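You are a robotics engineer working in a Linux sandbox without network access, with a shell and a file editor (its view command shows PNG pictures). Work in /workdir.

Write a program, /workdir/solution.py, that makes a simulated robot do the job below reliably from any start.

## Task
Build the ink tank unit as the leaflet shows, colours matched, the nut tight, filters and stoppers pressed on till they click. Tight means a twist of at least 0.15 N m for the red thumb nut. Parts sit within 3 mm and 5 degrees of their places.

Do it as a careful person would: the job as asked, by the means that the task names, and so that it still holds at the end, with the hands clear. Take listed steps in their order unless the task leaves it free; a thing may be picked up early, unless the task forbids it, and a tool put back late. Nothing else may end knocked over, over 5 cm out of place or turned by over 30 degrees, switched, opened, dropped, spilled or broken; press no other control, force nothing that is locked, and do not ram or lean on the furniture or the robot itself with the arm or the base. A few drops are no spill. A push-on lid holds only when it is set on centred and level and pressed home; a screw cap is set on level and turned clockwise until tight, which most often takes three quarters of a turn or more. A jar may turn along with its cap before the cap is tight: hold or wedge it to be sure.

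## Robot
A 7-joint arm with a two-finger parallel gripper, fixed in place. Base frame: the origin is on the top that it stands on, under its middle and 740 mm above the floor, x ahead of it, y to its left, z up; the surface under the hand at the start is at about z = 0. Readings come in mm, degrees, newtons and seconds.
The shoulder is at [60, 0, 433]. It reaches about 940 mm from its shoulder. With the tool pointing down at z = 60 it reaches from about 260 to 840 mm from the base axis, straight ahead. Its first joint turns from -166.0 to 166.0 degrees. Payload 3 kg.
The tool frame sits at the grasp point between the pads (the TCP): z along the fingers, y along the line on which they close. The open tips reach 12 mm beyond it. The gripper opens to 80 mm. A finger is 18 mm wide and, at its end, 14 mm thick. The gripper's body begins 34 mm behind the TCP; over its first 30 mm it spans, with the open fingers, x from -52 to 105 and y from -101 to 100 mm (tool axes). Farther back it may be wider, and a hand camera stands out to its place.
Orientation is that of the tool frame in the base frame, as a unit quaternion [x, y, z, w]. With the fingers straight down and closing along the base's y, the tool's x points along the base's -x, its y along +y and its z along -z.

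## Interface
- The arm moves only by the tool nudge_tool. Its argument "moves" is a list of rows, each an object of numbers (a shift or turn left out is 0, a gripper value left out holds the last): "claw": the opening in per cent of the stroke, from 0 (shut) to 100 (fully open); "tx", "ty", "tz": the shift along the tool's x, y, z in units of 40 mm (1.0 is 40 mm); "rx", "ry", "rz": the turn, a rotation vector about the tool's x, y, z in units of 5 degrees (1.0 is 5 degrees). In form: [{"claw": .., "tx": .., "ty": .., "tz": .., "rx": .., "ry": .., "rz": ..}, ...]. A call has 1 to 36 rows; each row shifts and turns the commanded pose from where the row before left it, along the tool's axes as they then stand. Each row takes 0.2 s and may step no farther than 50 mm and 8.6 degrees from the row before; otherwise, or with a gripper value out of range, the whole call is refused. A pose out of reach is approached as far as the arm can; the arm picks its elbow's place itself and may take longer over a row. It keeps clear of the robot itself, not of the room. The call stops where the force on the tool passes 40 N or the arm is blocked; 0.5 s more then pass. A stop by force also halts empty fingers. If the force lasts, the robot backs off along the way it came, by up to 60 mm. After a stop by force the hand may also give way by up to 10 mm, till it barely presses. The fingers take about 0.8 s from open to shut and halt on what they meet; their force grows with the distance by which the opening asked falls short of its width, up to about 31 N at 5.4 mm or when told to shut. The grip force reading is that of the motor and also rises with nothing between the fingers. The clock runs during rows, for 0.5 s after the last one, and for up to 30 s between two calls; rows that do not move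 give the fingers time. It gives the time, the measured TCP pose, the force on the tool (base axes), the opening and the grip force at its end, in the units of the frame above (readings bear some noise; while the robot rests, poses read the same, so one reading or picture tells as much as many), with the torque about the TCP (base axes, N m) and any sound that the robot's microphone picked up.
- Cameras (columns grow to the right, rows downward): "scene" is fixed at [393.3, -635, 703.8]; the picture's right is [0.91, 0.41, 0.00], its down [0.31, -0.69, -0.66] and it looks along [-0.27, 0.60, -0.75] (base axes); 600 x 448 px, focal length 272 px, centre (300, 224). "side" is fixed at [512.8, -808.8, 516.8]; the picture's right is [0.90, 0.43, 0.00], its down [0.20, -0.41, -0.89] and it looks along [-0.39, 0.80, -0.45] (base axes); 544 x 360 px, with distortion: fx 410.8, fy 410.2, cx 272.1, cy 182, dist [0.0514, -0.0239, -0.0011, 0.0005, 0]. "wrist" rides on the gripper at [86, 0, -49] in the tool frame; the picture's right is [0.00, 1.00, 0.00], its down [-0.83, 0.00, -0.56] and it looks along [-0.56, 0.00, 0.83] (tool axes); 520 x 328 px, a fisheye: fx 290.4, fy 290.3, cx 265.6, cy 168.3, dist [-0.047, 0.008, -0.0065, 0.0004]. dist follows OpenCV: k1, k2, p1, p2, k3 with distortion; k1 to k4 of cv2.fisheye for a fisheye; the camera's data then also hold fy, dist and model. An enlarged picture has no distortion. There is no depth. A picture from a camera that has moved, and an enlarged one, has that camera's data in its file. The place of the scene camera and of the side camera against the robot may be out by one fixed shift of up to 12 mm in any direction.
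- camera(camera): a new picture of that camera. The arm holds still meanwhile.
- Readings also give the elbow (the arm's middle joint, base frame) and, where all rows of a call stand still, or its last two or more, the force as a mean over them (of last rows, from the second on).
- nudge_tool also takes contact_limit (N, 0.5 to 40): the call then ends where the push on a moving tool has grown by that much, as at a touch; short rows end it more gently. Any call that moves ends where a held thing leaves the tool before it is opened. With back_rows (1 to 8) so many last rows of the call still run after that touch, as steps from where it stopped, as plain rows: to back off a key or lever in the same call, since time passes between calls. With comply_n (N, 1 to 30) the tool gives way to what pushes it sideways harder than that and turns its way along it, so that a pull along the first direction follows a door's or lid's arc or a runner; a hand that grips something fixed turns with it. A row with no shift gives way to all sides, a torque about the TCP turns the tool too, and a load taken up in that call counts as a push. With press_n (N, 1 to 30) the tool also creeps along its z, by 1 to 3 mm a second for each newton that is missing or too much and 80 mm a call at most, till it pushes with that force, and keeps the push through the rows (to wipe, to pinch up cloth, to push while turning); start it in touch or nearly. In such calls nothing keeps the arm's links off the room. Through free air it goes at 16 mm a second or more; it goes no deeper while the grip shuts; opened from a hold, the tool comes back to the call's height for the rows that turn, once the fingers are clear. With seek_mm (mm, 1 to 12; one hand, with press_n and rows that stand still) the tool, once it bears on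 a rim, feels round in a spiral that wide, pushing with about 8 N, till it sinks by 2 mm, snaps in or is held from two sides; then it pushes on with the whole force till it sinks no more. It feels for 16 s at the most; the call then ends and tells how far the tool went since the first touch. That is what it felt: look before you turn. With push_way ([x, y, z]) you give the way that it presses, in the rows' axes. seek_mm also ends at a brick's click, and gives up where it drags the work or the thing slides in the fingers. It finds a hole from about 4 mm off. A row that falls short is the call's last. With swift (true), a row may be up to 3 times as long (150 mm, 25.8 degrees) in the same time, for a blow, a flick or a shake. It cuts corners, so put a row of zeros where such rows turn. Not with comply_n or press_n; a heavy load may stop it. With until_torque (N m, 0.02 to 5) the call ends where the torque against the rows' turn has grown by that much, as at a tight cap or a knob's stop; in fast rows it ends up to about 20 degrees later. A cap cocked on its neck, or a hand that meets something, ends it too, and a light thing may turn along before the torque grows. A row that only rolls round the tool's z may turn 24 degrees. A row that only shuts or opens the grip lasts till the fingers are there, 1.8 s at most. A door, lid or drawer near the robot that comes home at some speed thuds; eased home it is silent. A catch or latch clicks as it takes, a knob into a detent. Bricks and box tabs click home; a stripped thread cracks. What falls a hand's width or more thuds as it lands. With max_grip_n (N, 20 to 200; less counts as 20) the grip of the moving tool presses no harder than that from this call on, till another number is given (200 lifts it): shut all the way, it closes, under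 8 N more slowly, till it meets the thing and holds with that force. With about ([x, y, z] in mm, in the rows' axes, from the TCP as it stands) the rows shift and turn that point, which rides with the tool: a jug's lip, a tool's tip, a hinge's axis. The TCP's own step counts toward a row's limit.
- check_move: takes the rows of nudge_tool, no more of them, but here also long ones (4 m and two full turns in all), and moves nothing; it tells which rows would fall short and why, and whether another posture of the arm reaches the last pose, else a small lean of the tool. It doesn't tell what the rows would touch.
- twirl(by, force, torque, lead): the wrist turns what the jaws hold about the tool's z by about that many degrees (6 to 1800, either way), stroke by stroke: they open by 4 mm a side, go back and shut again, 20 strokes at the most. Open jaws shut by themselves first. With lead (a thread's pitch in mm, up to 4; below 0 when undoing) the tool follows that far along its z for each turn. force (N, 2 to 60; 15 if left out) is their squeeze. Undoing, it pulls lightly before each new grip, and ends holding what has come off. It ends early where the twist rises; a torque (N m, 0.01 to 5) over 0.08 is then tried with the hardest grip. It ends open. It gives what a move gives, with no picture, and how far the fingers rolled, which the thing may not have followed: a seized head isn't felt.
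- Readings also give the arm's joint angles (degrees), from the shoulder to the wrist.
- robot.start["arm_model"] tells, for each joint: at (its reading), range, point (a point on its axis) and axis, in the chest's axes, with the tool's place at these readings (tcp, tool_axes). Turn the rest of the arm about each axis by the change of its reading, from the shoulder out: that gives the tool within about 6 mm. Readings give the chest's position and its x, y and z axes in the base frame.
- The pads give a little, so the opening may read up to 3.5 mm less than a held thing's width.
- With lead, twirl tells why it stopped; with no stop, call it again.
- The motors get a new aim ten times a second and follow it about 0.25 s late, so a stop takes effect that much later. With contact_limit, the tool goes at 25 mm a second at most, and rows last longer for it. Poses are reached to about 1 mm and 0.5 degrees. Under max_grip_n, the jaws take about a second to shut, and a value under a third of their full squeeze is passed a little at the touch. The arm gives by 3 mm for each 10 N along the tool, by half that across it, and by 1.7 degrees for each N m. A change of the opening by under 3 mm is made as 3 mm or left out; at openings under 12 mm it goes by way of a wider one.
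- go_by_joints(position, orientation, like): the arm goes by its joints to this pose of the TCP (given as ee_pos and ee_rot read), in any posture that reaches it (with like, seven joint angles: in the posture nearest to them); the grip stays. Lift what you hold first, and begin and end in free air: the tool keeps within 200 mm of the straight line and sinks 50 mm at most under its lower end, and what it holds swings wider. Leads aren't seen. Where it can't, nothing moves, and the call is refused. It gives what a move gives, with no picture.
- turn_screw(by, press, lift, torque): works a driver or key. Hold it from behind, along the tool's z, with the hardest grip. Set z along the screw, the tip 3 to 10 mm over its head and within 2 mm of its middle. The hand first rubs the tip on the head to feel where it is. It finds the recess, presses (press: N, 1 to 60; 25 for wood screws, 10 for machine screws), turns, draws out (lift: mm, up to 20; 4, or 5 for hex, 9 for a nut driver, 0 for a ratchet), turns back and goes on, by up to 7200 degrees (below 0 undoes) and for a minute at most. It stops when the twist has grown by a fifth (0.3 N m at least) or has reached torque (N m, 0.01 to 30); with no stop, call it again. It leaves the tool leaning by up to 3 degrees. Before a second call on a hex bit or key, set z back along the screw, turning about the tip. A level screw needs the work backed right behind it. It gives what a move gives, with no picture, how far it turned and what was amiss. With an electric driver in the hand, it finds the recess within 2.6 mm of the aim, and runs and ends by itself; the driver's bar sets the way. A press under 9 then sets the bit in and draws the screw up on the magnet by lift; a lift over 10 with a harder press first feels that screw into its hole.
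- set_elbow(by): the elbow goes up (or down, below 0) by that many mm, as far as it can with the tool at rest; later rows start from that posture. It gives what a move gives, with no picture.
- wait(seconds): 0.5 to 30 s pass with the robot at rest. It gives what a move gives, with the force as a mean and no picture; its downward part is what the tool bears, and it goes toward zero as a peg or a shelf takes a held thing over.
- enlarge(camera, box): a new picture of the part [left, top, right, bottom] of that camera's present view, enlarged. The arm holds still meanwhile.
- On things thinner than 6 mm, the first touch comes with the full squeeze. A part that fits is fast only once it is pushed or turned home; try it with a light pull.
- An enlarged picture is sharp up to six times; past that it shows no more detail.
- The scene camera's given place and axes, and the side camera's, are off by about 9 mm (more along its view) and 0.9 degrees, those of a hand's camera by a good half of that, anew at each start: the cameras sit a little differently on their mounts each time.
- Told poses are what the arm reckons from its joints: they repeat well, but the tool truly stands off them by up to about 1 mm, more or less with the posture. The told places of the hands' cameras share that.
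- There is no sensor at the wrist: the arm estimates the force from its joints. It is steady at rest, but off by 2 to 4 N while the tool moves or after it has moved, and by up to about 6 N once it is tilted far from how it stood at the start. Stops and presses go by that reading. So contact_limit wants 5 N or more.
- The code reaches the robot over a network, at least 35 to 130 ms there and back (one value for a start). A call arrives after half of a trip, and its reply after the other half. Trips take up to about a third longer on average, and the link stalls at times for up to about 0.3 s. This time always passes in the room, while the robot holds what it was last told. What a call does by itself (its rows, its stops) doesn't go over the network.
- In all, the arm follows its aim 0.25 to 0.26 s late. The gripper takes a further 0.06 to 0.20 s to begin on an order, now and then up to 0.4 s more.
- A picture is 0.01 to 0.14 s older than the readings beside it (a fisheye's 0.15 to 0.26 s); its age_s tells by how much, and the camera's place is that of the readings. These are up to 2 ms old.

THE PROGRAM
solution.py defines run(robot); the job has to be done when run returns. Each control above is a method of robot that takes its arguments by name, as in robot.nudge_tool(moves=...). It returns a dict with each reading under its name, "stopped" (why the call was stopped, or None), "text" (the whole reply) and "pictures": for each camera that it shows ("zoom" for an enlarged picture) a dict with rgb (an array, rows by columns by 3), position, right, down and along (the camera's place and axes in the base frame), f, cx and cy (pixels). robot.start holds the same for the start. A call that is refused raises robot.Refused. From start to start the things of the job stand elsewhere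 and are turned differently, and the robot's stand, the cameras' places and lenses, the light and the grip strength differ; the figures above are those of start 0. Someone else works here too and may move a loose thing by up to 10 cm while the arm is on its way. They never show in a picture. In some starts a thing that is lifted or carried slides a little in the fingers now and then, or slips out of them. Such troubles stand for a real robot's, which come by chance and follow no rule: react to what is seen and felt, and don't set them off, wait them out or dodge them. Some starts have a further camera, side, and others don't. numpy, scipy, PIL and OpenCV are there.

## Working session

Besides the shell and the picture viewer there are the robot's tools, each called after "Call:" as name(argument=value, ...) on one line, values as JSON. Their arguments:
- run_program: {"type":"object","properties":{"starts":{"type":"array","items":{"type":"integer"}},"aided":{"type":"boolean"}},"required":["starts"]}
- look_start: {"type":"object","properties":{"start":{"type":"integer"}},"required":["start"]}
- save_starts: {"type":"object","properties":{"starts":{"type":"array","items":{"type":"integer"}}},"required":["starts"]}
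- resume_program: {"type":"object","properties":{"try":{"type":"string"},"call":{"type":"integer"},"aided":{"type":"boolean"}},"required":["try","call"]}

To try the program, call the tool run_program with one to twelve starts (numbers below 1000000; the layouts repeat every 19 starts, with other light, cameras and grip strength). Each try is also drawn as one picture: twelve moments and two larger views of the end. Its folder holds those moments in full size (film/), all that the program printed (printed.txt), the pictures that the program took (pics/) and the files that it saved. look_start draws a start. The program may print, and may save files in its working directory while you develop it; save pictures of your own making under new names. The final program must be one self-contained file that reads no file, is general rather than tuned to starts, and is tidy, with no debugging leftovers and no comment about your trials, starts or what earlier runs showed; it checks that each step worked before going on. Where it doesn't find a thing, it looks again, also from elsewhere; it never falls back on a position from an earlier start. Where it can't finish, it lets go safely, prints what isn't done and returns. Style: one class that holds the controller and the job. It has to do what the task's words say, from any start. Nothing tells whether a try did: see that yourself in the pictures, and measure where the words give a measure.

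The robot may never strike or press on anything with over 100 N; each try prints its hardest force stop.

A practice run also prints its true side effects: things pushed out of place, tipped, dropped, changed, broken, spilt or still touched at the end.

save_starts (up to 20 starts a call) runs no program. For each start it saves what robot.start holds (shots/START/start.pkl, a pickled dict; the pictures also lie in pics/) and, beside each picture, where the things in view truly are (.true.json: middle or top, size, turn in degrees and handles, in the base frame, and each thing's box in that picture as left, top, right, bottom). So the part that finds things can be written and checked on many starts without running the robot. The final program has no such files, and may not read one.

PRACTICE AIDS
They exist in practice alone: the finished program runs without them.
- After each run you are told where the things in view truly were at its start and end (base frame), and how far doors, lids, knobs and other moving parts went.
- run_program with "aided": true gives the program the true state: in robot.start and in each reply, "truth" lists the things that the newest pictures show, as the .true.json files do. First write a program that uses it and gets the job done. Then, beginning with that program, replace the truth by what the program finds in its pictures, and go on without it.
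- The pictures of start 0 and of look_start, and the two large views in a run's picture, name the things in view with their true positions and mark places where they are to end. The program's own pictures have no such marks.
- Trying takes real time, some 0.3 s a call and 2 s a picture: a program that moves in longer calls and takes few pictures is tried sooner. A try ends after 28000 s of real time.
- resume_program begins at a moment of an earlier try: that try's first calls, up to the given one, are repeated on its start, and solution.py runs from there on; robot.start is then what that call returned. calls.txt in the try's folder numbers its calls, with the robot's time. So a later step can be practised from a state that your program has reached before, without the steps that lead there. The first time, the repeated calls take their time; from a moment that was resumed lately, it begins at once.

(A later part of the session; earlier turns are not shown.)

```bash
cd /workdir && cat src/a_*.py src/b_*.py src/c_*.py
```

```text
"""Builds the ink tank unit: tanks, clamp bar, thumb nut, air filters, stoppers.

Lengths are in mm, angles in degrees, poses are 4 x 4 matrices in the base frame.
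"""
from contextlib import suppress
from functools import lru_cache
from itertools import compress, product
from types import SimpleNamespace

import cv2
import numpy as np
from scipy.spatial import ConvexHull
from scipy.spatial.transform import Rotation

COLOURS = ("cyan", "magenta", "yellow", "black")
HUES = {"magenta": -4.0, "red": 38.0, "wood": 66.0, "yellow": 85.0, "cyan": 217.0}

# The unit, in the holder's frame: x along the row of bays, y to the back, z up from the table.
BAY_X = dict(zip(COLOURS, (-77.8, -32.0, 32.0, 77.8)))
BAY_HALF, BAY_WALL, BAY_FLOOR, BAY_RIM = (20.5, 25.6), (2.5, 2.9), 10.0, 33.5
POST_TOP, STUD_TOP, THREAD_PITCH = 80.5, 105.0, 1.0
TANK_HALF, TANK_HEIGHT, TANK_ROUND, PORT_HEIGHT = (20.0, 25.0), 75.0, 2.0, 8.0
PORT_Y = {"stopper": -16.0, "filter": 16.0}
BAR_HALF, BAR_HOLE = (100.0, 6.5, 5.0), 3.7
LEAFLET_WIDTH, LEAFLET_RUN, LEAFLET_TOP, LEAFLET_DEPTH = 420.0, 135.0, 265.0, 193.0
TABLE, CUPBOARD = 0.3, 760.0

# The trays: the tanks' tray has two rests for the bar, the fittings' rack has rings and pegs (radius, top, y).
TRAY_HALF, TRAY_RIM, TRAY_FLOOR, WOOD_TOP = (144.0, 153.5), 4.0, 6.3, 14.3
BAR_RESTS, REST_HALF = ((-20.0, 40.0), (-20.0, -80.0)), (18.0, 5.0)
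RACK_ROWS, RACK_X = ((10.0, WOOD_TOP, -100.0), (2.8, 15.3, -35.0)), (-90.0, -30.0, 30.0, 90.0)

# Turned parts, from their lower end up: radius, foot, top, chamfer at the foot and at the top.
TURNED = {
    "stopper": ((4.7, 0.0, 6.5, 1.2, 0.0), (8.0, 6.5, 19.5, 0.3, 1.5)),
    "filter": ((6.2, 0.0, 9.0, 0.5, 0.0), (8.5, 9.0, 19.0, 1.0, 1.0), (2.8, 19.0, 25.0, 0.0, 0.3)),
    "nut": ((12.3, 0.0, 15.0, 0.6, 0.6),),
}
MIDDLE = {"stopper": 11.0, "filter": 13.0, "nut": 7.5, "tank": 37.5, "holder": 15.0,
          "bar": 0.0, "leaflet": 0.0, "fingers": 0.0, "tray": 10.0, "rack": 10.0}

# For the search in pictures: its steps for each kind of thing, and the points that it goes by if not the middle.
GRAIN = {"stopper": 2.0, "filter": 2.0, "nut": 2.5, "bar": 3.0, "holder": 3.0, "tank": 4.0,
         "leaflet": 10.0, "fingers": 1.5, "tray": 3.0, "rack": 3.0}
YAW_STEP = {"bar": 3, "leaflet": 3, "holder": 4, "tank": 15}
ANCHOR = {"holder": (BAY_X["magenta"], -36.0, 9.8), "leaflet": (0.0, 0.0, 0.0)}

# For a close look at each kind of thing: the camera's distance and the picture's span.
CLOSE_UP = {"stopper": (210, 90), "filter": (210, 90), "nut": (210, 90), "tank": (250, 170), "bar": (270, 270),
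            "holder": (300, 290)}
# The share of an outline that must show for a thing to count as seen.
SEEN = 0.5

# For each kind of part: the heights along it at which the pads may take it, how far above its seat
# it first meets the unit, and the height above its seat from which it is sighted in.
GRIP_AT = {"stopper": (13, 15, 17, 19), "filter": (14, 16, 18, 20), "nut": (11.3,), "tank": (66, 71), "bar": (1,)}
ENTRY = {"stopper": 6.5, "filter": 8.0, "nut": 10.0, "tank": 23.5, "bar": 20.0}
HOVER = {"stopper": 35.0, "filter": 35.0, "nut": 40.0, "tank": 100.0, "bar": 55.0}

# Where the whole unit is taken to slide it: the bays' cross walls, else the stud or the nut (width, heights).
WALL_X, STUD_HANDLE, NUT_HANDLE = (54.9, 99.5), (6.0, (97, 105, 109)), (26.0, (106, 109))

# Pushes in newtons, and the nut's twist in newton metres.
TOUCH, DRAG, TIGHT = 7.0, 25.0, 0.25
PRESS = {"stopper": 28.0, "filter": 28.0, "nut": 6.0, "tank": 12.0, "bar": 10.0}

# How many goes a part gets (one that ends in a slip counts a fifth), and how many may fail in a row.
MOST_TRIES, MOST_TROUBLES = 8, 25

# The hand, in the tool's frame.
PAD_Z, FINGER_TIP, CAMERA_SLANT = 3.3, 11.8, 34.0
PITCHES = (-26, -14, 0, 14, 28, 38, 44, 48, 52)
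SLACK, RELEASE, APPROACH, SIGHT_GAP = 8.0, 4.0, 40.0, 40.0


def pose(shift=(0, 0, 0), turn=(0, 0, 0)):
    """A pose from a shift and a rotation vector."""
    matrix = np.eye(4)
    matrix[:3, :3] = Rotation.from_rotvec(turn, degrees=True).as_matrix()
    matrix[:3, 3] = shift
    return matrix


def turn_of(matrix):
    """The rotation vector of a pose or of a stack of poses."""
    return Rotation.from_matrix(matrix[..., :3, :3]).as_rotvec(degrees=True)


def carry(matrix, points):
    """Points given in a pose's frame, in the frame that the pose is given in."""
    return np.asarray(points, float) @ matrix[:3, :3].T + matrix[:3, 3]


def unit(vector):
    vector = np.asarray(vector, float)
    return vector / (np.linalg.norm(vector, axis=-1, keepdims=True) + 1e-12)


def heading(vector):
    return np.degrees(np.arctan2(vector[1], vector[0]))


def raised(matrix, by):
    return pose((0, 0, by)) @ matrix


def swung(matrix, start, end, about):
    """The pose turned about a point by the least turn that takes one direction to another."""
    axis = np.cross(start, end)
    angle = np.degrees(np.arctan2(np.linalg.norm(axis), np.dot(start, end)))
    return pose(about, angle * unit(axis)) @ pose(-np.asarray(about)) @ matrix


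def spun(matrix, step):
    """The pose turned about its own z by all multiples of the step."""
    return np.array([matrix @ pose(turn=(0, 0, angle)) for angle in range(0, 360, step)])


def hand_pose(place, yaw, pitch=0.0, roll=0.0):
    """The tool pointing down with its camera trailing the heading yaw; pitch raises the camera."""
    return (pose(place, (0, 0, yaw)) @ pose(turn=(0, 180 + pitch, 0)) @ pose(turn=(roll, 0, 0)))


def turns(axis, angles):
    """Rotation matrices about one axis, for an array of angles."""
    skew, angles = np.cross(np.eye(3), axis), np.radians(angles)[..., None, None]
    return np.eye(3) + np.sin(angles) * skew + (1 - np.cos(angles)) * (skew @ skew)


def turned(matrices, vectors):
    return (matrices @ np.asarray(vectors)[..., None])[..., 0]


def angle_about(axis, start, end):
    """The turn about the axis that takes start towards end."""
    return np.degrees(np.arctan2(np.cross(start, end) @ axis, np.sum(start * end, -1) - (start @ axis) * (end @ axis)))


def two_angles(outer, inner, start, end, branch):
    """The turns about two square axes that take start to end (nan: none); branch is 1 or -1."""
    a, b = (end @ outer)[..., None], (start @ inner)[..., None]
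    left = np.sum(start * start, -1, keepdims=True) - a * a - b * b
    between = a * outer + b * inner + branch * np.sqrt(np.where(left < -0.01, np.nan, np.abs(left))) * np.cross(outer, inner)
    return angle_about(outer, between, end), angle_about(inner, start, between)


def box(low, high, frame=None, pad=0.0):
    """A box as its middle's pose and its half sizes."""
    low, high = np.array(low, float), np.array(high, float)
    middle = pose((low + high) / 2)
    return (middle if frame is None else frame @ middle), np.abs(high - low) / 2 + pad


def drum(radius, foot, top, frame=None, pad=0.0):
    """Four boxes that together make an eight-sided prism round a cylinder."""
    frame = np.eye(4) if frame is None else frame
    radius += pad
    return [box((-radius, -0.414 * radius, foot - pad), (radius, 0.414 * radius, top + pad),
                frame @ pose(turn=(0, 0, angle))) for angle in (0, 45, 90, 135)]


def corners(boxes):
    signs = np.array([(x, y, z) for x in (-1, 1) for y in (-1, 1) for z in (-1, 1)])
    return np.vstack([carry(frame, signs * half) for frame, half in boxes])


def box_gaps(frames, halves, others, most=40.0):
    """Least gap, up to `most`, between each of N sets of moving boxes and the other boxes."""
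    gaps = np.full(len(frames), most)
    if not others or not len(frames):
        return gaps
    if len(frames) > 32:
        return np.concatenate([box_gaps(part, halves, others, most) for part in np.array_split(frames, 2)])
    fixed, sizes = np.array([b[0] for b in others]), np.array([b[1] for b in others])
    spans = np.einsum("naij,aj->nai", np.abs(frames[..., :3, :3]), halves) + most
    extents = np.einsum("bij,bj->bi", np.abs(fixed[:, :3, :3]), sizes)
    middles = frames[..., :3, 3]
    near = np.all((fixed[:, :3, 3] - extents < (middles + spans).max(axis=(0, 1)))
                  & (fixed[:, :3, 3] + extents > (middles - spans).min(axis=(0, 1))), axis=1)
    fixed, sizes, extents = fixed[near], sizes[near], extents[near]
    offset = middles[:, :, None] - fixed[:, :3, 3]
    n, a, b = np.nonzero(np.all(np.abs(offset) < spans[:, :, None] + extents, axis=3))
    offset = np.einsum("pji,pj->pi", fixed[b, :3, :3], offset[n, a, b])
    own = np.einsum("pji,pjk->pki", fixed[b, :3, :3], frames[n, a, :3, :3])
    square = np.broadcast_to(np.eye(3), own.shape)
    crossed = np.cross(square[:, :, None], own[:, None]).reshape(-1, 9, 3)
    axes = unit(np.concatenate([square, own, crossed], axis=1))
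    apart = (np.abs(axes @ offset[..., None]) - np.abs(axes) @ sizes[b][..., None]
             - np.abs(axes @ own.transpose(0, 2, 1)) @ halves[a][..., None])[..., 0]
    apart[np.linalg.norm(axes, axis=2) < 0.5] = -np.inf
    np.minimum.at(gaps, n, apart.max(axis=1, initial=-np.inf))
    return gaps



def hidden(eye, points, boxes):
    """Which points lie in or behind one of the boxes, seen from the eye."""
    frames, halves = np.array([b[0] for b in boxes]), np.array([b[1] for b in boxes])
    start = np.einsum("bji,bj->bi", frames[:, :3, :3], eye - frames[:, :3, 3])[:, None]
    rays = (points - eye) @ frames[:, :3, :3] + 1e-9
    low, high = (-halves[:, None] - start) / rays, (halves[:, None] - start) / rays
    enter, leave = np.minimum(low, high).max(axis=2), np.maximum(low, high).min(axis=2)
    return np.any((0 < enter) & (enter < np.minimum(leave, 1)), axis=0)


def pierced(eye, points, planes, depth):
    """Which rays from the eye through the points enter a convex solid before `depth` times their length."""
    rates = (points - eye) @ planes[:, :3].T + 1e-9
    cuts = -(planes[:, :3] @ eye + planes[:, 3] + 0.1) / rates
    return np.where(rates < 0, cuts, 0).max(axis=1) < np.where(rates > 0, cuts, depth).min(axis=1).clip(max=depth)


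def ring(radius, height, y=0.0):
    angles = np.radians(np.arange(0, 360, 15))
    return np.column_stack([radius * np.cos(angles), y + radius * np.sin(angles), np.full(24, height)])


def solid(tone, points):
    """A convex piece of a thing that shows in a tone."""
    points = np.array(list(points), float)
    return SimpleNamespace(tone=tone, points=points, planes=np.unique(ConvexHull(points).equations.round(5), axis=0))


def patch(tone, points, facing):
    """A flat piece that shows from one side."""
    return SimpleNamespace(tone=tone, points=np.array(list(points), float), planes=None, facing=unit(facing))


def lathed(tone, radius, foot, top, lower=0.0, upper=0.0, y=0.0):
    return solid(tone, np.vstack([ring(radius - lower, foot, y), ring(radius, foot + lower, y),
                                  ring(radius, top - upper, y), ring(radius - upper, top, y)]))


def rounded(tone, half, height, radius):
    """A block with rounded edges."""
    signs = np.array(list(product((-1, 1), repeat=3)))
    core = signs * (np.array((*half, height / 2)) - radius) + (0, 0, height / 2)
    return solid(tone, (core[:, None] + signs[:, None] * radius * unit(signs[1:] > 0)).reshape(-1, 3))


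def woodwork(kind):
    """A tray's wooden blocks, by two corners each, and its wooden cylinders, as x, y, radius and top."""
    (x, y), rests = TRAY_HALF, BAR_RESTS * (kind == "tray")
    blocks = [((side * x, -y), (side * (x - TRAY_RIM), y)) for side in (-1, 1)]
    blocks += [((-x, side * y), (x, side * (y - TRAY_RIM))) for side in (-1, 1)]
    blocks += [(np.subtract(rest, REST_HALF), np.add(rest, REST_HALF)) for rest in rests]
    return ([((*low, TRAY_FLOOR + 1), (*high, WOOD_TOP)) for low, high in blocks],
            [(x, y, radius, top) for x in RACK_X * (kind == "rack") for radius, top, y in RACK_ROWS])


@lru_cache(maxsize=None)
def pieces(kind, colour):
    """What a thing looks like."""
    up, front = (0, 0, 1), (0, -1, 0)
    if kind == "nut":
        return [lathed(colour, *TURNED[kind][0]), patch("dark", ring(3, 15), up), patch("dark", ring(3, 0), (0, 0, -1))]
    if kind in TURNED:
        tones = ("white", colour, "white") if kind == "filter" else (colour, colour)
        return [lathed(tone, *part) for tone, part in zip(tones, TURNED[kind])]
    if kind == "bar":
        x, y, z = BAR_HALF
        return [patch("white", product((0.5 - x, x - 0.5), (0.1 - y, y - 0.1), [z]), up), patch("dark", ring(BAR_HOLE, z), up)]
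    if kind == "fingers":
        x, back, tip, inner = 8.65, -4.5, 10.7, SIGHT_GAP / 2
        return [part for side in (-1, 1) for part in (
            patch("black", product([x], (side * inner, side * (inner + 9.33)), (back, tip)), (1, 0, 0)),
            patch("white", product([x], (side * (inner + 9.33), side * (inner + 14.2)), (back, tip)), (1, 0, 0)),
            patch("black", product((-x, x), (side * inner, side * (inner + 8.2)), [back]), (0, 0, -1)))]
    if colour == "wood":
        blocks, cylinders = woodwork(kind)
        return ([solid(colour, product(*zip(*block))) for block in blocks]
                + [solid(colour, np.vstack([ring(radius, z, y) for z in (TRAY_FLOOR, top)]) + (x, 0, 0))
                   for x, y, radius, top in cylinders])
    if kind == "leaflet":
        edges = ((0, 2), (LEAFLET_RUN, LEAFLET_TOP))
        return [patch("white", [(side * LEAFLET_WIDTH / 2, *edge) for side in (-1, 1) for edge in edges],
                      (0, -LEAFLET_TOP, LEAFLET_RUN))]
    if kind == "tank":
        top = TANK_HEIGHT + PORT_HEIGHT
        return [rounded(colour, TANK_HALF, TANK_HEIGHT, TANK_ROUND),
                patch("edge", product(*((0.5 - half, half - 0.5) for half in TANK_HALF), [TANK_HEIGHT - 0.5]), up),
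                lathed("edge", 7.5, TANK_HEIGHT, top, 0, 0.5, PORT_Y["stopper"]),
                lathed("edge", 3.0, TANK_HEIGHT, top, 0, 0.7, PORT_Y["filter"]),
                patch("dark", ring(4.9, top, PORT_Y["stopper"]), up),
                patch("white", product((-13, 13), [-TANK_HALF[1] - 0.1], (33, 68)), front)]
    x, y = np.add(BAY_HALF, BAY_WALL)
    found = [rounded("black", (115, 45), 9.2, 1.5),
             lathed("dark", 5, 8, POST_TOP), lathed("dark", 3, POST_TOP, STUD_TOP, 0, 1)]
    for side in (-1, 1):
        ends = side * (BAY_X["yellow"] - x), side * (BAY_X["black"] + x)
        found += [solid(None, product(ends, (-y, y), (8, BAY_RIM))), patch("white", product(ends, (-y, y), [BAY_RIM]), up)]
    for tone, middle in BAY_X.items():
        found.append(patch("dark", product(middle + BAY_HALF[0] * np.array((-1, 1)), (-BAY_HALF[1], BAY_HALF[1]), [BAY_RIM]), up))
        found.append(patch(tone, product((middle - 17, middle + 17), [-y - 0.2], (16, 29)), front))
        if tone in HUES:
            found.append(patch(tone, product((middle - 17, middle + 17), (-41, -30.7), [9.8]), up))
    return found


def chroma(logs):
    """The colour of pixels, given by the logarithms of red, green and blue, as complex numbers."""
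< truncated lines 302-457 >
... and joint axes for rows of joint angles."""
        moved = np.tile(np.eye(4), (len(joints), 1, 1))
        pivots, axes = [], []
        for angles, pivot, axis in zip((joints - self.zero).T, self.pivots, self.axes):
            pivots.append(moved[:, :3, :3] @ pivot + moved[:, :3, 3])
            axes.append(moved[:, :3, :3] @ axis)
            step = np.tile(np.eye(4), (len(joints), 1, 1))
            step[:, :3, :3] = turns(axis, angles)
            step[:, :3, 3] = pivot - step[:, :3, :3] @ pivot
            moved = moved @ step
        return moved @ self.zero_tool, np.stack(pivots, 1), np.stack(axes, 1)

    def follow(self, goals, seeds):
        """Joint angles near the seeds for tool poses, and which of the poses they reach."""
        goals = np.array(goals)
        joints = np.array(np.broadcast_to(seeds, (len(goals), 7)), float)
        for _ in range(25):
            tools, pivots, axes = self.forward(joints)
            miss = np.hstack([(goals[:, :3, 3] - tools[:, :3, 3]) / 250,
                              np.radians(turn_of(goals @ np.linalg.inv(tools)))])
            if np.abs(miss).max() < 1e-4:
                break
            jacobian = np.concatenate([np.cross(axes, tools[:, None, :3, 3] - pivots) / 250, axes], 2)
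            normal = jacobian.transpose(0, 2, 1) @ jacobian + 2e-4 * np.eye(6)
            step = np.degrees(jacobian @ np.linalg.solve(normal, miss[..., None]))[..., 0]
            joints += step / np.maximum(1, np.abs(step).max(axis=1, keepdims=True) / 15)
            joints = np.clip(joints, self.limits[:, 0] + 1, self.limits[:, 1] - 1)
        return joints, np.linalg.norm(miss, axis=1) < 0.003

    def solutions(self, goals):
        """For each tool pose a row of postures that reach it, spread over the last joint's range, with costs."""
        shoulder, elbow, wrist, flange = self.pivots[[1, 3, 5, 6]]
        axes, moved = self.axes, (np.array(goals) @ np.linalg.inv(self.zero_tool))[:, None]
        roll = np.arange(self.limits[6, 0] + 8, self.limits[6, 1] - 7, 6.0) - self.zero[6]
        turn = moved[..., :3, :3] @ turns(axes[6], -roll)
        reach = turned(moved[..., :3, :3], flange) + moved[..., :3, 3] + turned(turn, wrist - flange) - shoulder
        fore, upper = wrist - elbow, shoulder - elbow
        cosine = (fore @ fore + upper @ upper - np.sum(reach * reach, -1)) / (2 * np.linalg.norm(fore) * np.linalg.norm(upper))
        folded = angle_about(axes[3], fore, upper)
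        bend = folded - np.sign(folded) * np.degrees(np.arccos(np.where(np.abs(cosine) < 0.99, cosine, np.nan)))
        found = []
        for wrist_branch in (1, -1):
            twist, tilt = two_angles(axes[4], axes[5], -turned(np.swapaxes(turn, -1, -2), reach),
                                     turned(turns(axes[3], -bend), upper) - fore, wrist_branch)
            rest = turn @ turns(axes[5], -tilt) @ turns(axes[4], -twist) @ turns(axes[3], -bend)
            for shoulder_branch in (1, -1):
                pan, lean = two_angles(axes[0], axes[1], axes[2], turned(rest, axes[2]), shoulder_branch)
                swivel = angle_about(axes[2], axes[1], turned(turns(axes[1], -lean) @ turns(axes[0], -pan) @ rest, axes[1]))
                found.append(np.stack([pan, lean, swivel, bend, twist, tilt, roll + 0 * pan], -1))
        middle = self.limits.mean(axis=1)
        joints = (np.concatenate(found, 1) + self.zero - middle + 180) % 360 - 180 + middle
        room = self.room(joints)
        costs = (np.sum(12 / np.maximum(room, 1), -1) + (joints[..., 2] / 45) ** 2 + (joints[..., 4] / 90) ** 2
                 + np.maximum(-joints[..., 1] - 20, 0) / 5 + np.maximum(joints[..., 4] - 90, 0) / 10)
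        allowed = (room.min(axis=-1) > 3.5) & (np.abs(joints[..., 2]) < 85) & (joints[..., 1] > -35)
        return joints, np.where(allowed, costs, np.inf)

    def room(self, joints):
        """How far joints are from their limits."""
        return np.minimum(joints - self.limits[:, 0], self.limits[:, 1] - joints)

    def postures(self, tools, boxes, rise=0.0):
        """The best posture at `rise` above each tool pose from which the arm can come down to it, and its cost."""
        low, costs = self.solutions(tools)
        high, high_costs = self.solutions(raised(tools, rise)) if rise else (low, costs)
        costs = np.maximum(costs, high_costs) + np.nan_to_num(np.abs(high - low).max(axis=-1), nan=np.inf) ** 2 / 900
        row, some = np.nonzero(costs < np.minimum(costs.min(axis=1, keepdims=True) + 2.5, 1e3))
        gaps = np.minimum(self.arm_clearance(low[row, some], boxes), self.arm_clearance(high[row, some], boxes))
        total = np.full(costs.shape, np.inf)
        total[row, some] = np.where(gaps > 0, costs[row, some] + 10 / np.maximum(gaps, 1), np.inf)
        return high[np.arange(len(high)), total.argmin(axis=1)], total.min(axis=1)

    # ------------------------------------------------------------------ clearance

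    @staticmethod
    def solids(kind, frame, pad=0.0):
        """The boxes that a thing of this kind fills; with the leaflet go the wall behind it and the cupboard above."""
        if kind in TURNED:
            return [b for radius, foot, top, _, _ in TURNED[kind] for b in drum(radius, foot, top, frame, pad)]
        if kind == "bar":
            return [box(-np.array(BAR_HALF), BAR_HALF, frame, pad)]
        if kind == "tank":
            (x, y), top = TANK_HALF, TANK_HEIGHT + PORT_HEIGHT
            return [box((-x, -y, 0), (x, y, TANK_HEIGHT), frame, pad),
                    box((-3, PORT_Y["filter"] - 3, TANK_HEIGHT), (3, PORT_Y["filter"] + 3, top), frame, pad),
                    *drum(7.5, TANK_HEIGHT, top, frame @ pose((0, PORT_Y["stopper"], 0)), pad)]
        if kind in ("tray", "rack"):
            blocks, cylinders = woodwork(kind)
            return [box(*block, frame, pad) for block in blocks] + [
                b for x, y, radius, top in cylinders for b in drum(radius, 0, top, frame @ pose((x, y, 0)), pad)]
        if kind == "holder":
            return [box((-115, -45, 0), (115, 45, BAY_FLOOR), frame, pad),
                    box((-101, -28.5, 0), (101, 28.5, BAY_RIM), frame, pad),
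                    box((-5, -5, 0), (5, 5, POST_TOP), frame, pad), box((-3, -3, 0), (3, 3, STUD_TOP), frame, pad)]
        slope = np.degrees(np.arctan2(LEAFLET_TOP, LEAFLET_RUN))
        half, length = LEAFLET_WIDTH / 2, np.hypot(LEAFLET_RUN, LEAFLET_TOP)
        return [box((-half, 0, -110), (half, length, 0), frame @ pose(turn=(slope, 0, 0)), pad + 6),
                box((-2000, LEAFLET_DEPTH - 20, -100), (2000, 1000, 2000), frame),
                box((-2000, LEAFLET_DEPTH - 400, CUPBOARD), (2000, 1000, 2000), frame)]

    def obstacles(self, *ignored):
        """The boxes of the robot's stand and of all things but the ignored and the held one."""
        boxes = [box((-212, -142, 62), (147, 217, 102)), box((-100, -95, 100), (100, 95, 125)),
                 box((-220, 120, 100), (-120, 220, 1500)), *drum(125, 0, 62),
                 *drum(94, 100, 490, pose(self.pivots[0] * (1, 1, 0)))]
        for thing in self.things.values():
            if thing.pose is not None and thing is not self.held and all(thing is not i for i in ignored):
                boxes += self.solids(thing.kind, thing.pose, thing.doubt)
        return boxes

    def floors(self):
        """The boxes of the table and of the trays' floors."""
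        return [box((-3000, -3000, -500), (3000, 3000, 0))] + [
            box((*np.negative(TRAY_HALF), -9), (*TRAY_HALF, TRAY_FLOOR - TABLE), tray.pose)
            for tray in self.trays if tray.pose is not None]

    def floor_at(self, point):
        return TRAY_FLOOR if any(tray.pose is not None and np.all(np.abs(carry(np.linalg.inv(tray.pose), point)[:2]) < TRAY_HALF)
                                 for tray in self.trays) else TABLE

    @staticmethod
    def hand_boxes(opening, closed=None):
        """The hand's boxes, with a margin on all but the fingers, which may sweep to `closed`."""
        inner, outer = (opening if closed is None else closed) / 2, opening / 2
        boxes = [box((-19, -101, -60), (19, 101, -34), pad=2), box((-26, -101, -80), (26, 101, -48), pad=2),
                 box((-32, -104, -140), (32, 104, -66), pad=3), box((-52, -18, -76), (-20, 18, -42), pad=2),
                 box((-17, -16, -26), (17, 16, 1), pose((86, 0, -49), (0, -34, 0)), 4),
                 box((20, -8, -100), (90, 8, -66), pad=3), box((-48, -48, -262), (48, 48, -100), pad=6)]
        for side in (1, -1):
            boxes += [box((-8.7, side * inner, -6), (8.7, side * (outer + 14.2), FINGER_TIP)),
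                      box((-9.5, side * (inner + 6), -14), (9.5, side * (outer + 19), -6)),
                      box((-10.5, side * (inner + 6), -34), (10.5, side * (outer + 26), -14))]
        return boxes

    def clearance(self, tools, boxes, opening, closed=None, load=(), most=25.0):
        """Least gap between the boxes and the hand with its load, for each tool pose."""
        parts = self.hand_boxes(opening, closed) + list(load)
        frames = np.reshape(tools, (-1, 1, 4, 4)) @ np.array([part[0] for part in parts])
        return box_gaps(frames, np.array([part[1] for part in parts]), boxes, most)

    def arm_clearance(self, joints, boxes):
        """Least gap between the boxes and the forearm, which bulges to one side at the wrist, for each posture."""
        _, pivots, axes = self.forward(joints)
        frames = np.tile(np.eye(4), (len(joints), 1, 1, 1))
        frames[:, 0, :3, :3] = np.stack([np.cross(axes[:, 5], axes[:, 4]), axes[:, 5], axes[:, 4]], 2)
        frames[:, 0, :3, 3] = pivots[:, 5] + 38 * axes[:, 5] - 75 * axes[:, 4]
        return box_gaps(frames, np.array([(52.0, 94.0, 126.0)]), boxes + self.floors(), 25.0)

    def load(self):
        """The held thing's boxes in the tool's frame."""
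        return self.solids(self.held.kind, self.held.grip, 1.0) if self.held else []

    # ------------------------------------------------------------------ moves

    def rows(self, goal, step=30.0, turn=6.0, start=None):
        """Rows that lead straight to the goal."""
        change = np.linalg.inv(self.tool if start is None else start) @ goal
        shift, twist = change[:3, 3], turn_of(change)
        count = int(np.ceil(max(np.linalg.norm(shift) / step, np.linalg.norm(twist) / turn, 1e-6)))
        rows = []
        for done in range(count):
            local = pose(turn=twist * done / count)[:3, :3].T @ shift
            values = np.concatenate([local / 40, twist / 5]) / count
            rows.append(dict(zip(("tx", "ty", "tz", "rx", "ry", "rz"), values.tolist())))
        return rows

    def nudge(self, rows, **options):
        for first in range(0, len(rows), 36):
            reply = self.note(self.robot.nudge_tool(moves=rows[first:first + 36], **options))
            if reply["stopped"]:
                break
        return reply

    def line(self, goal, step=30.0):
        if self.nudge(self.rows(goal, step))["stopped"] or np.linalg.norm(self.tool[:3, 3] - goal[:3, 3]) > 5:
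            raise RuntimeError("the arm was held up")

    def rest(self):
        self.note(self.robot.wait(seconds=0.5))

    def set_opening(self, opening):
        self.nudge([{"claw": float(np.clip(opening / 0.8, 0, 100))}])
        if self.held is None and self.gap > opening + 5:
            self.nudge([{"claw": min((self.gap + SLACK) / 0.8, 100)}])
            raise RuntimeError("something is between the fingers")

    def go(self, joints):
        if not self.travel(joints):
            raise RuntimeError("I find no clear way for the arm")

    def path_gaps(self, stations, boxes):
        """Gaps along straight joint moves through the stations."""
        path = []
        for first, second in zip(stations, stations[1:]):
            ends = self.forward(np.array([first, second]))[0][:, :3, 3]
            count = 3 + int(np.abs(second - first).max() / 6 + np.linalg.norm(ends[1] - ends[0]) / 20)
            path.append(np.linspace(first, second, count))
        path = np.vstack(path)
        return np.minimum(self.clearance(self.forward(path)[0], boxes, self.gap, load=self.load()),
                          self.arm_clearance(path, boxes))

    def route(self, joints):
        """Stations of a clear way by the joints from here to there, or None."""
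        boxes = self.obstacles() + self.floors()
        ends = np.array([self.joints, joints])
        tools = self.forward(ends)[0]
        ways = [[]]
        for height in (150, 200, 260, 330, 400):
            lifts = [raised(tool, max(0.0, height - tool[2, 3])) for tool in tools]
            above, reached = self.follow(lifts, ends)
            for side in np.flatnonzero(~reached):
                lifts[side][:2, 3] = self.pivots[0, :2] + 450 * unit(lifts[side][:2, 3] - self.pivots[0, :2])
                above[side] = self.follow([lifts[side]], ends[side])[0][0]
            between = np.array([0, -10, 0, 145, 0, 45, 0]) + above * (1, 0, 0, 0, 0, 0, 1)
            between[:, 0] += above[:, 2]
            ways += [[above[0]], [above[1]], list(above), [above[0], between.mean(axis=0), above[1]],
                     [above[0], *between, above[1]]]
        best, best_gap = None, 0.0
        for way in ways:
            stations = [ends[0], *way, ends[1]]
            gaps = self.path_gaps(stations, boxes)
            count = np.arange(len(gaps))
            wanted = np.minimum(np.minimum(gaps[0] - 1 + 2 * count, gaps[-1] - 1 + 2 * count[::-1]), 25)
            if np.all(gaps >= wanted):
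                return stations
            least = np.min(gaps - np.minimum(wanted, min(gaps[0], gaps[-1], 9) - 1.5))
            if least > best_gap:
                best, best_gap = stations, least
        return best

    def hop(self, joints, halvings=3):
        """One straight move by the joints, made in halves if it is refused. Tells whether it got there."""
        goal = self.forward(joints[None])[0][0]
        try:
            reply = self.note(self.robot.go_by_joints(
                position=goal[:3, 3].tolist(), like=joints.tolist(),
                orientation=Rotation.from_matrix(goal[:3, :3]).as_quat().tolist()))
        except self.robot.Refused:
            return halvings > 0 and all(self.hop(end, halvings - 1) for end in ((self.joints + joints) / 2, joints))
        if reply["stopped"]:
            raise RuntimeError("the arm was held up")
        return True

    def travel(self, joints):
        """Goes by the joints to a posture, round all known things. Tells whether it got there."""
        stations = self.route(joints)
        if stations is None:
            return False
        for first, second in zip(stations, stations[1:]):
            hops = int(np.ceil(np.max((np.abs(second - first) - 0.5) / (50, 50, 50, 50, 50, 50, 100 if self.held else 400))))
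            if not all(self.hop(end) for end in np.linspace(first, second, hops + 1)[1:]):
                return False
        return True
```

```bash
cd /workdir && sed -n 104,230p src/b_shapes.py; sed -n 1,50p src/c_motion.py; cat src/d_look.py
```

```text
    return found


def chroma(logs):
    """The colour of pixels, given by the logarithms of red, green and blue, as complex numbers."""
    return logs @ np.array([0.707 + 0.408j, -0.707 + 0.408j, -0.816j], np.complex64)


def toned(logs, tone):
    """How strongly pixels show a tone."""
    if tone in HUES:
        along = chroma(logs) * np.exp(-1j * np.radians(HUES[tone])).astype(np.complex64)
        return 0.5 * np.maximum(along.real - 2 * np.abs(along.imag), 0)
    return logs @ np.full(3, 1 / 3 if tone == "white" else -1 / 3, np.float32)


def eye_of(picture):
    """A picture's camera as a pose: x to the right, y down, z along the view."""
    eye = pose(picture["position"])
    eye[:3, :3] = Rotation.from_matrix(np.array([picture[key] for key in ("right", "down", "along")]).T).as_matrix()
    return eye


def project(view, points):
    """Pixels and depths of points."""
    local = (points - view.eye[:3, 3]) @ view.eye[:3, :3]
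    return view.centre + view.f * local[..., :2] / np.maximum(local[..., 2:], 1), local[..., 2]


def on_plane(view, pixels, height):
    """The points at a height that pixels show."""
    rays = (pixels - view.centre) @ view.eye[:3, :2].T + view.f * view.eye[:3, 2]
    return view.eye[:3, 3] + rays * (height - view.eye[2, 3]) / np.minimum(rays[..., 2:], -1)


def in_picture(view, pixels, margin=4):
    return np.all((pixels >= margin) & (pixels < np.array(view.logs.shape[1::-1]) - margin), axis=-1)


def outline(view, thing, frame, spacing):
    """Points on the contours that a thing shows at a pose: places, pixels, outward normals and tones."""
    eye, parts = carry(np.linalg.inv(frame), view.eye[:3, 3]), pieces(thing.kind, thing.colour)
    places, normals, tones = [np.zeros((0, 3))], [np.zeros((0, 2))], []
    for part in parts:
        if part.tone is None or part.planes is None and unit(eye - part.points.mean(axis=0)) @ part.facing < 0.17:
            continue
        pixels, depths = project(view, carry(frame, part.points))
        if depths.min() < 2:
            continue
        loop = cv2.convexHull(pixels.astype(np.float32), returnPoints=False)[:, 0]
        sides = part.points[np.roll(loop, -1)] - part.points[loop]
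        lengths = np.linalg.norm(pixels[np.roll(loop, -1)] - pixels[loop], axis=1) * depths.mean() / view.f + 1e-9
        count = int(np.clip(lengths.sum() / spacing, 10, 150))
        along = (np.arange(count) + 0.5) / count * lengths.sum()
        side = np.searchsorted(np.cumsum(lengths), along)
        points = part.points[loop[side]] + sides[side] * (1 - (np.cumsum(lengths)[side] - along) / lengths[side])[:, None]
        keep = np.ones(count, bool)
        for other in parts:
            if other is not part and other.planes is not None:
                keep &= ~pierced(eye, points, other.planes, 9.0 if other.tone == part.tone in (*COLOURS, "wood") else 1.0)
        places.append(carry(frame, points[keep]))
        normals.append(unit(pixels[np.roll(loop, -1)] - pixels[loop])[side[keep], ::-1] * (1, -1))
        tones += [part.tone] * keep.sum()
    places = np.vstack(places)
    return SimpleNamespace(places=places, pixels=project(view, places)[0], normals=np.vstack(normals), tones=np.array(tones, str))


def contrasts(view, contour, shifts, width):
    """How well the tones inside and outside a contour agree with the picture, for each shift of it (-1 to 1)."""
    total, weight = np.zeros(len(shifts), np.float32), 1e-6
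    for tone in set(contour.tones):
        key = tone, int(round(2 * np.log2(width)))
        if key not in view.blurred:
            image = toned(view.logs, tone)
            if tone in ("black", "white"):
                image = image - 1.5 * np.maximum(np.abs(chroma(view.logs)) - 0.2, 0)
            image = cv2.GaussianBlur(image, (0, 0), width / 2.5)
            view.blurred[key] = np.pad(image, 1, constant_values=np.nan)
        image, some = view.blurred[key], contour.tones == tone
        sides = []
        for way in (-width, width):
            grid = (shifts[:, None] + contour.pixels[some] + way * contour.normals[some] + 1.5).astype(np.int32)
            sides.append(image[grid[..., 1].clip(0, image.shape[0] - 1), grid[..., 0].clip(0, image.shape[1] - 1)])
        step = np.nan_to_num(sides[0] - sides[1])
        step = np.abs(step) if tone == "edge" else step
        total += np.mean(step / (np.abs(step) + 0.1), axis=1) * np.sqrt(some.sum())
        weight += np.sqrt(some.sum())
    return total / weight


def edges(view, contour, reach):
    """For each contour point, how far out along its normal the best edge of its tone lies, and its strength (0 to 1)."""
    steps = np.arange(-np.ceil(reach) - 3, np.ceil(reach) + 3.1, 0.5)
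    grid = contour.pixels[:, None] + steps[:, None] * contour.normals[:, None]
    sideways = contour.normals[:, None, ::-1] * (1.5, -1.5)
    logs = sum(cv2.remap(view.logs, (grid + way * sideways).astype(np.float32), None, cv2.INTER_LINEAR,
                         borderMode=cv2.BORDER_REPLICATE) for way in (-1, 0, 1)) / 3
    slopes, steps = np.zeros((len(grid), len(steps) - 4)), steps[2:-2]
    for tone in set(contour.tones):
        some = contour.tones == tone
        profile = toned(logs[some], tone)
        slope = profile[:, :-4] - profile[:, 4:]
        slopes[some] = slope if tone in HUES else np.maximum(slope, -slope if tone == "edge" else -0.4 * slope)
    peaks = np.where((slopes > 0.02) & (slopes >= np.roll(slopes, 1, 1)) & (slopes > np.roll(slopes, -1, 1)), slopes, 0)
    neutral = np.isin(contour.tones, ("black", "white"))
    peaks[neutral] *= np.abs(chroma(logs[neutral, :-4])) < 0.45
    each = np.arange(len(grid))
    best = np.argmax(np.sqrt(peaks) * np.exp(-0.5 * (steps / reach) ** 2) * (np.abs(steps) <= reach), axis=1)
    changes = np.exp(logs[:, :-4]) - np.exp(logs[:, 4:])
    weights = np.maximum(np.sum(changes * changes[each, best][:, None], axis=2), 1e-6) ** 3
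    weights *= np.abs(steps - steps[best, None]) <= 2.5
    return weights @ steps / weights.sum(axis=1), np.minimum(peaks[each, best] / 0.06, 1)


def best_of(fits):
    return max(fits, key=lambda fit: fit.evidence)


class InkUnitBuilder:
    """The controller (kinematics, planning, moves, sight) and the job."""

    def __init__(self, robot):
        self.robot = robot
        names = [("holder", "holder", "magenta"), ("leaflet", "leaflet", None),
                 ("fittings tray", "rack", "wood"), ("tank tray", "tray", "wood")]
        names += [(f"{colour} tank", "tank", colour) for colour in COLOURS] + [("thumb nut", "nut", "red")]
        names += [(f"{colour} {kind}", kind, colour) for kind in ("filter", "stopper") for colour in COLOURS]
        self.things = {name: SimpleNamespace(name=name, kind=kind, colour=colour, pose=None, grip=None, width=None,
                                             doubt=5.0, tries=0, failed=[], begun=False, seated=False)
                       for name, kind, colour in names + [("clamp bar", "bar", None)]}
        self.holder, self.leaflet = self.things["holder"], self.things["leaflet"]
        self.trays = [thing for thing in self.things.values() if thing.colour == "wood"]
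        self.held, self.clicked, self.known_ground, self.home = None, False, None, None
        self.note(robot.start)
        self.lens = robot.start["pictures"]["wrist"]
        self.camera = np.linalg.inv(self.tool) @ eye_of(self.lens)
        self.mount = np.zeros(6)
        model = robot.start["arm_model"]
        chest = np.array(robot.start["chest position"], float)
        self.zero, self.limits = np.array(model["at"]), np.array(model["range"])
        self.pivots, self.axes = np.array(model["point"]) + chest, unit(model["axis"])
        self.zero_tool = pose(np.array(model["tcp"]) + chest)
        self.zero_tool[:3, :3] = Rotation.from_matrix(np.array(model["tool_axes"]).T).as_matrix()

    def note(self, reply):
        """Keeps the readings of a reply. A hard knock or a loss ends whatever was being done."""
        self.tool = pose(reply["ee_pos"])
        self.tool[:3, :3] = Rotation.from_quat(reply["ee_rot"]).as_matrix()
        self.joints = np.array(reply["joint angles"], float)
        self.gap = reply["finger_gap"]
        self.clicked |= "snap" in str(reply.get("heard"))
        if "passed its limit" in str(reply.get("stopped")):
            self.holder.doubt = 5.0
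        if any(words in str(reply.get("stopped")) for words in ("passed its limit", "left the tool")):
            raise RuntimeError(reply["stopped"].split(";")[0])
        return reply

    # ------------------------------------------------------------------ kinematics

    def forward(self, joints):
        """Tool poses, joint pivots and joint axes for rows of joint angles."""
        moved = np.tile(np.eye(4), (len(joints), 1, 1))
        pivots, axes = [], []
        for angles, pivot, axis in zip((joints - self.zero).T, self.pivots, self.axes):
            pivots.append(moved[:, :3, :3] @ pivot + moved[:, :3, 3])
            axes.append(moved[:, :3, :3] @ axis)
            step = np.tile(np.eye(4), (len(joints), 1, 1))

    # ------------------------------------------------------------------ pictures

    def look(self, target, span):
        """An enlarged picture from the hand's camera that covers `span` round the target."""
        self.rest()
        lens, local = self.lens, carry(np.linalg.inv(self.tool @ self.camera), target)
        angle = np.arctan2(np.linalg.norm(local[:2]), local[2])
        radius = lens["f"] * angle * (1 + np.dot(lens["dist"], angle ** np.arange(2, 9, 2)))
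        size = np.array(lens["rgb"].shape[1::-1])
        half = np.clip(lens["f"] * np.arctan2(span / 2, np.linalg.norm(local)), size[0] / 12, size[1] / 2)
        middle = np.clip((lens["cx"], lens["cy"]) + radius * unit(local[:2]), half, size - half)
        window = [int(round(value)) for value in (*(middle - half), *(middle + half))]
        picture = self.robot.enlarge(camera="wrist", box=window)["pictures"]["zoom"]
        hand = [(self.tool @ frame, half + 1) for frame, half in self.hand_boxes(self.gap)[-6:] + self.load()]
        logs = np.log(cv2.GaussianBlur(picture["rgb"].astype(np.float32), (0, 0), 0.8) + 12)
        return self.settle_eye(SimpleNamespace(logs=logs, blurred={}, told=eye_of(picture), tool=self.tool, hand=hand,
                                               f=picture["f"], centre=np.array((picture["cx"], picture["cy"])) - 0.5))

    def face(self, target, distance, slants, unlike=(), ignored=(), towards=None):
        """Takes the camera to a clear view of the target, at one of the slants from the vertical.

        Each slant comes with how far above the picture's middle the target is to lie; a held part hides the middle.
        It shuns the lines of sight of the views `unlike` and favours the heading `towards`. Tells whether it got there.
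        """
        tools, eyes = [], []
        for yaw, (slant, aside) in product(range(0, 360, 20), slants):
            aside = 20 if self.held else aside
            tool = hand_pose((0, 0, 0), yaw, CAMERA_SLANT - slant - aside)
            eye = tool @ self.camera @ pose(turn=(aside, 0, 0))
            tools.append(pose(target - carry(eye, (0, 0, distance))) @ tool)
            eyes.append(target - distance * eye[:3, 2])
        tools, boxes = np.array(tools), self.obstacles()
        sights = unit(target - np.array(eyes))
        joints, costs = self.postures(tools, boxes)
        costs += np.abs(joints - self.joints) @ (2, 1, 1, 1, 1, 1, 0.5) / 100
        costs[self.clearance(tools, boxes + self.floors(), self.gap, load=self.load()) < 15] = np.inf
        around, screens = target + 10 * np.array([(0, 0, 0), (1, 0, 0), (-1, 0, 0), (0, 1, 0), (0, -1, 0)]), self.obstacles(*ignored)
        costs += [20 * hidden(eye, around, screens).mean() for eye in eyes]
        for view in unlike:
            apart = np.degrees(np.arccos(np.clip(sights @ unit(target - view.told[:3, 3]), -1, 1)))
            costs += np.maximum(45 - apart, 0) / 3
        if towards is not None:
            costs += 6 * (1 - unit(sights[:, :2]) @ unit(towards[:2]))
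        if any(costs[index] < np.inf and self.travel(joints[index]) for index in np.argsort(costs)[:6]):
            return True
        flatter = [(slant + 10, aside) for slant, aside in slants if slant < 50]
        return bool(flatter) and self.face(target, distance + 15, flatter, unlike, ignored, towards)
```

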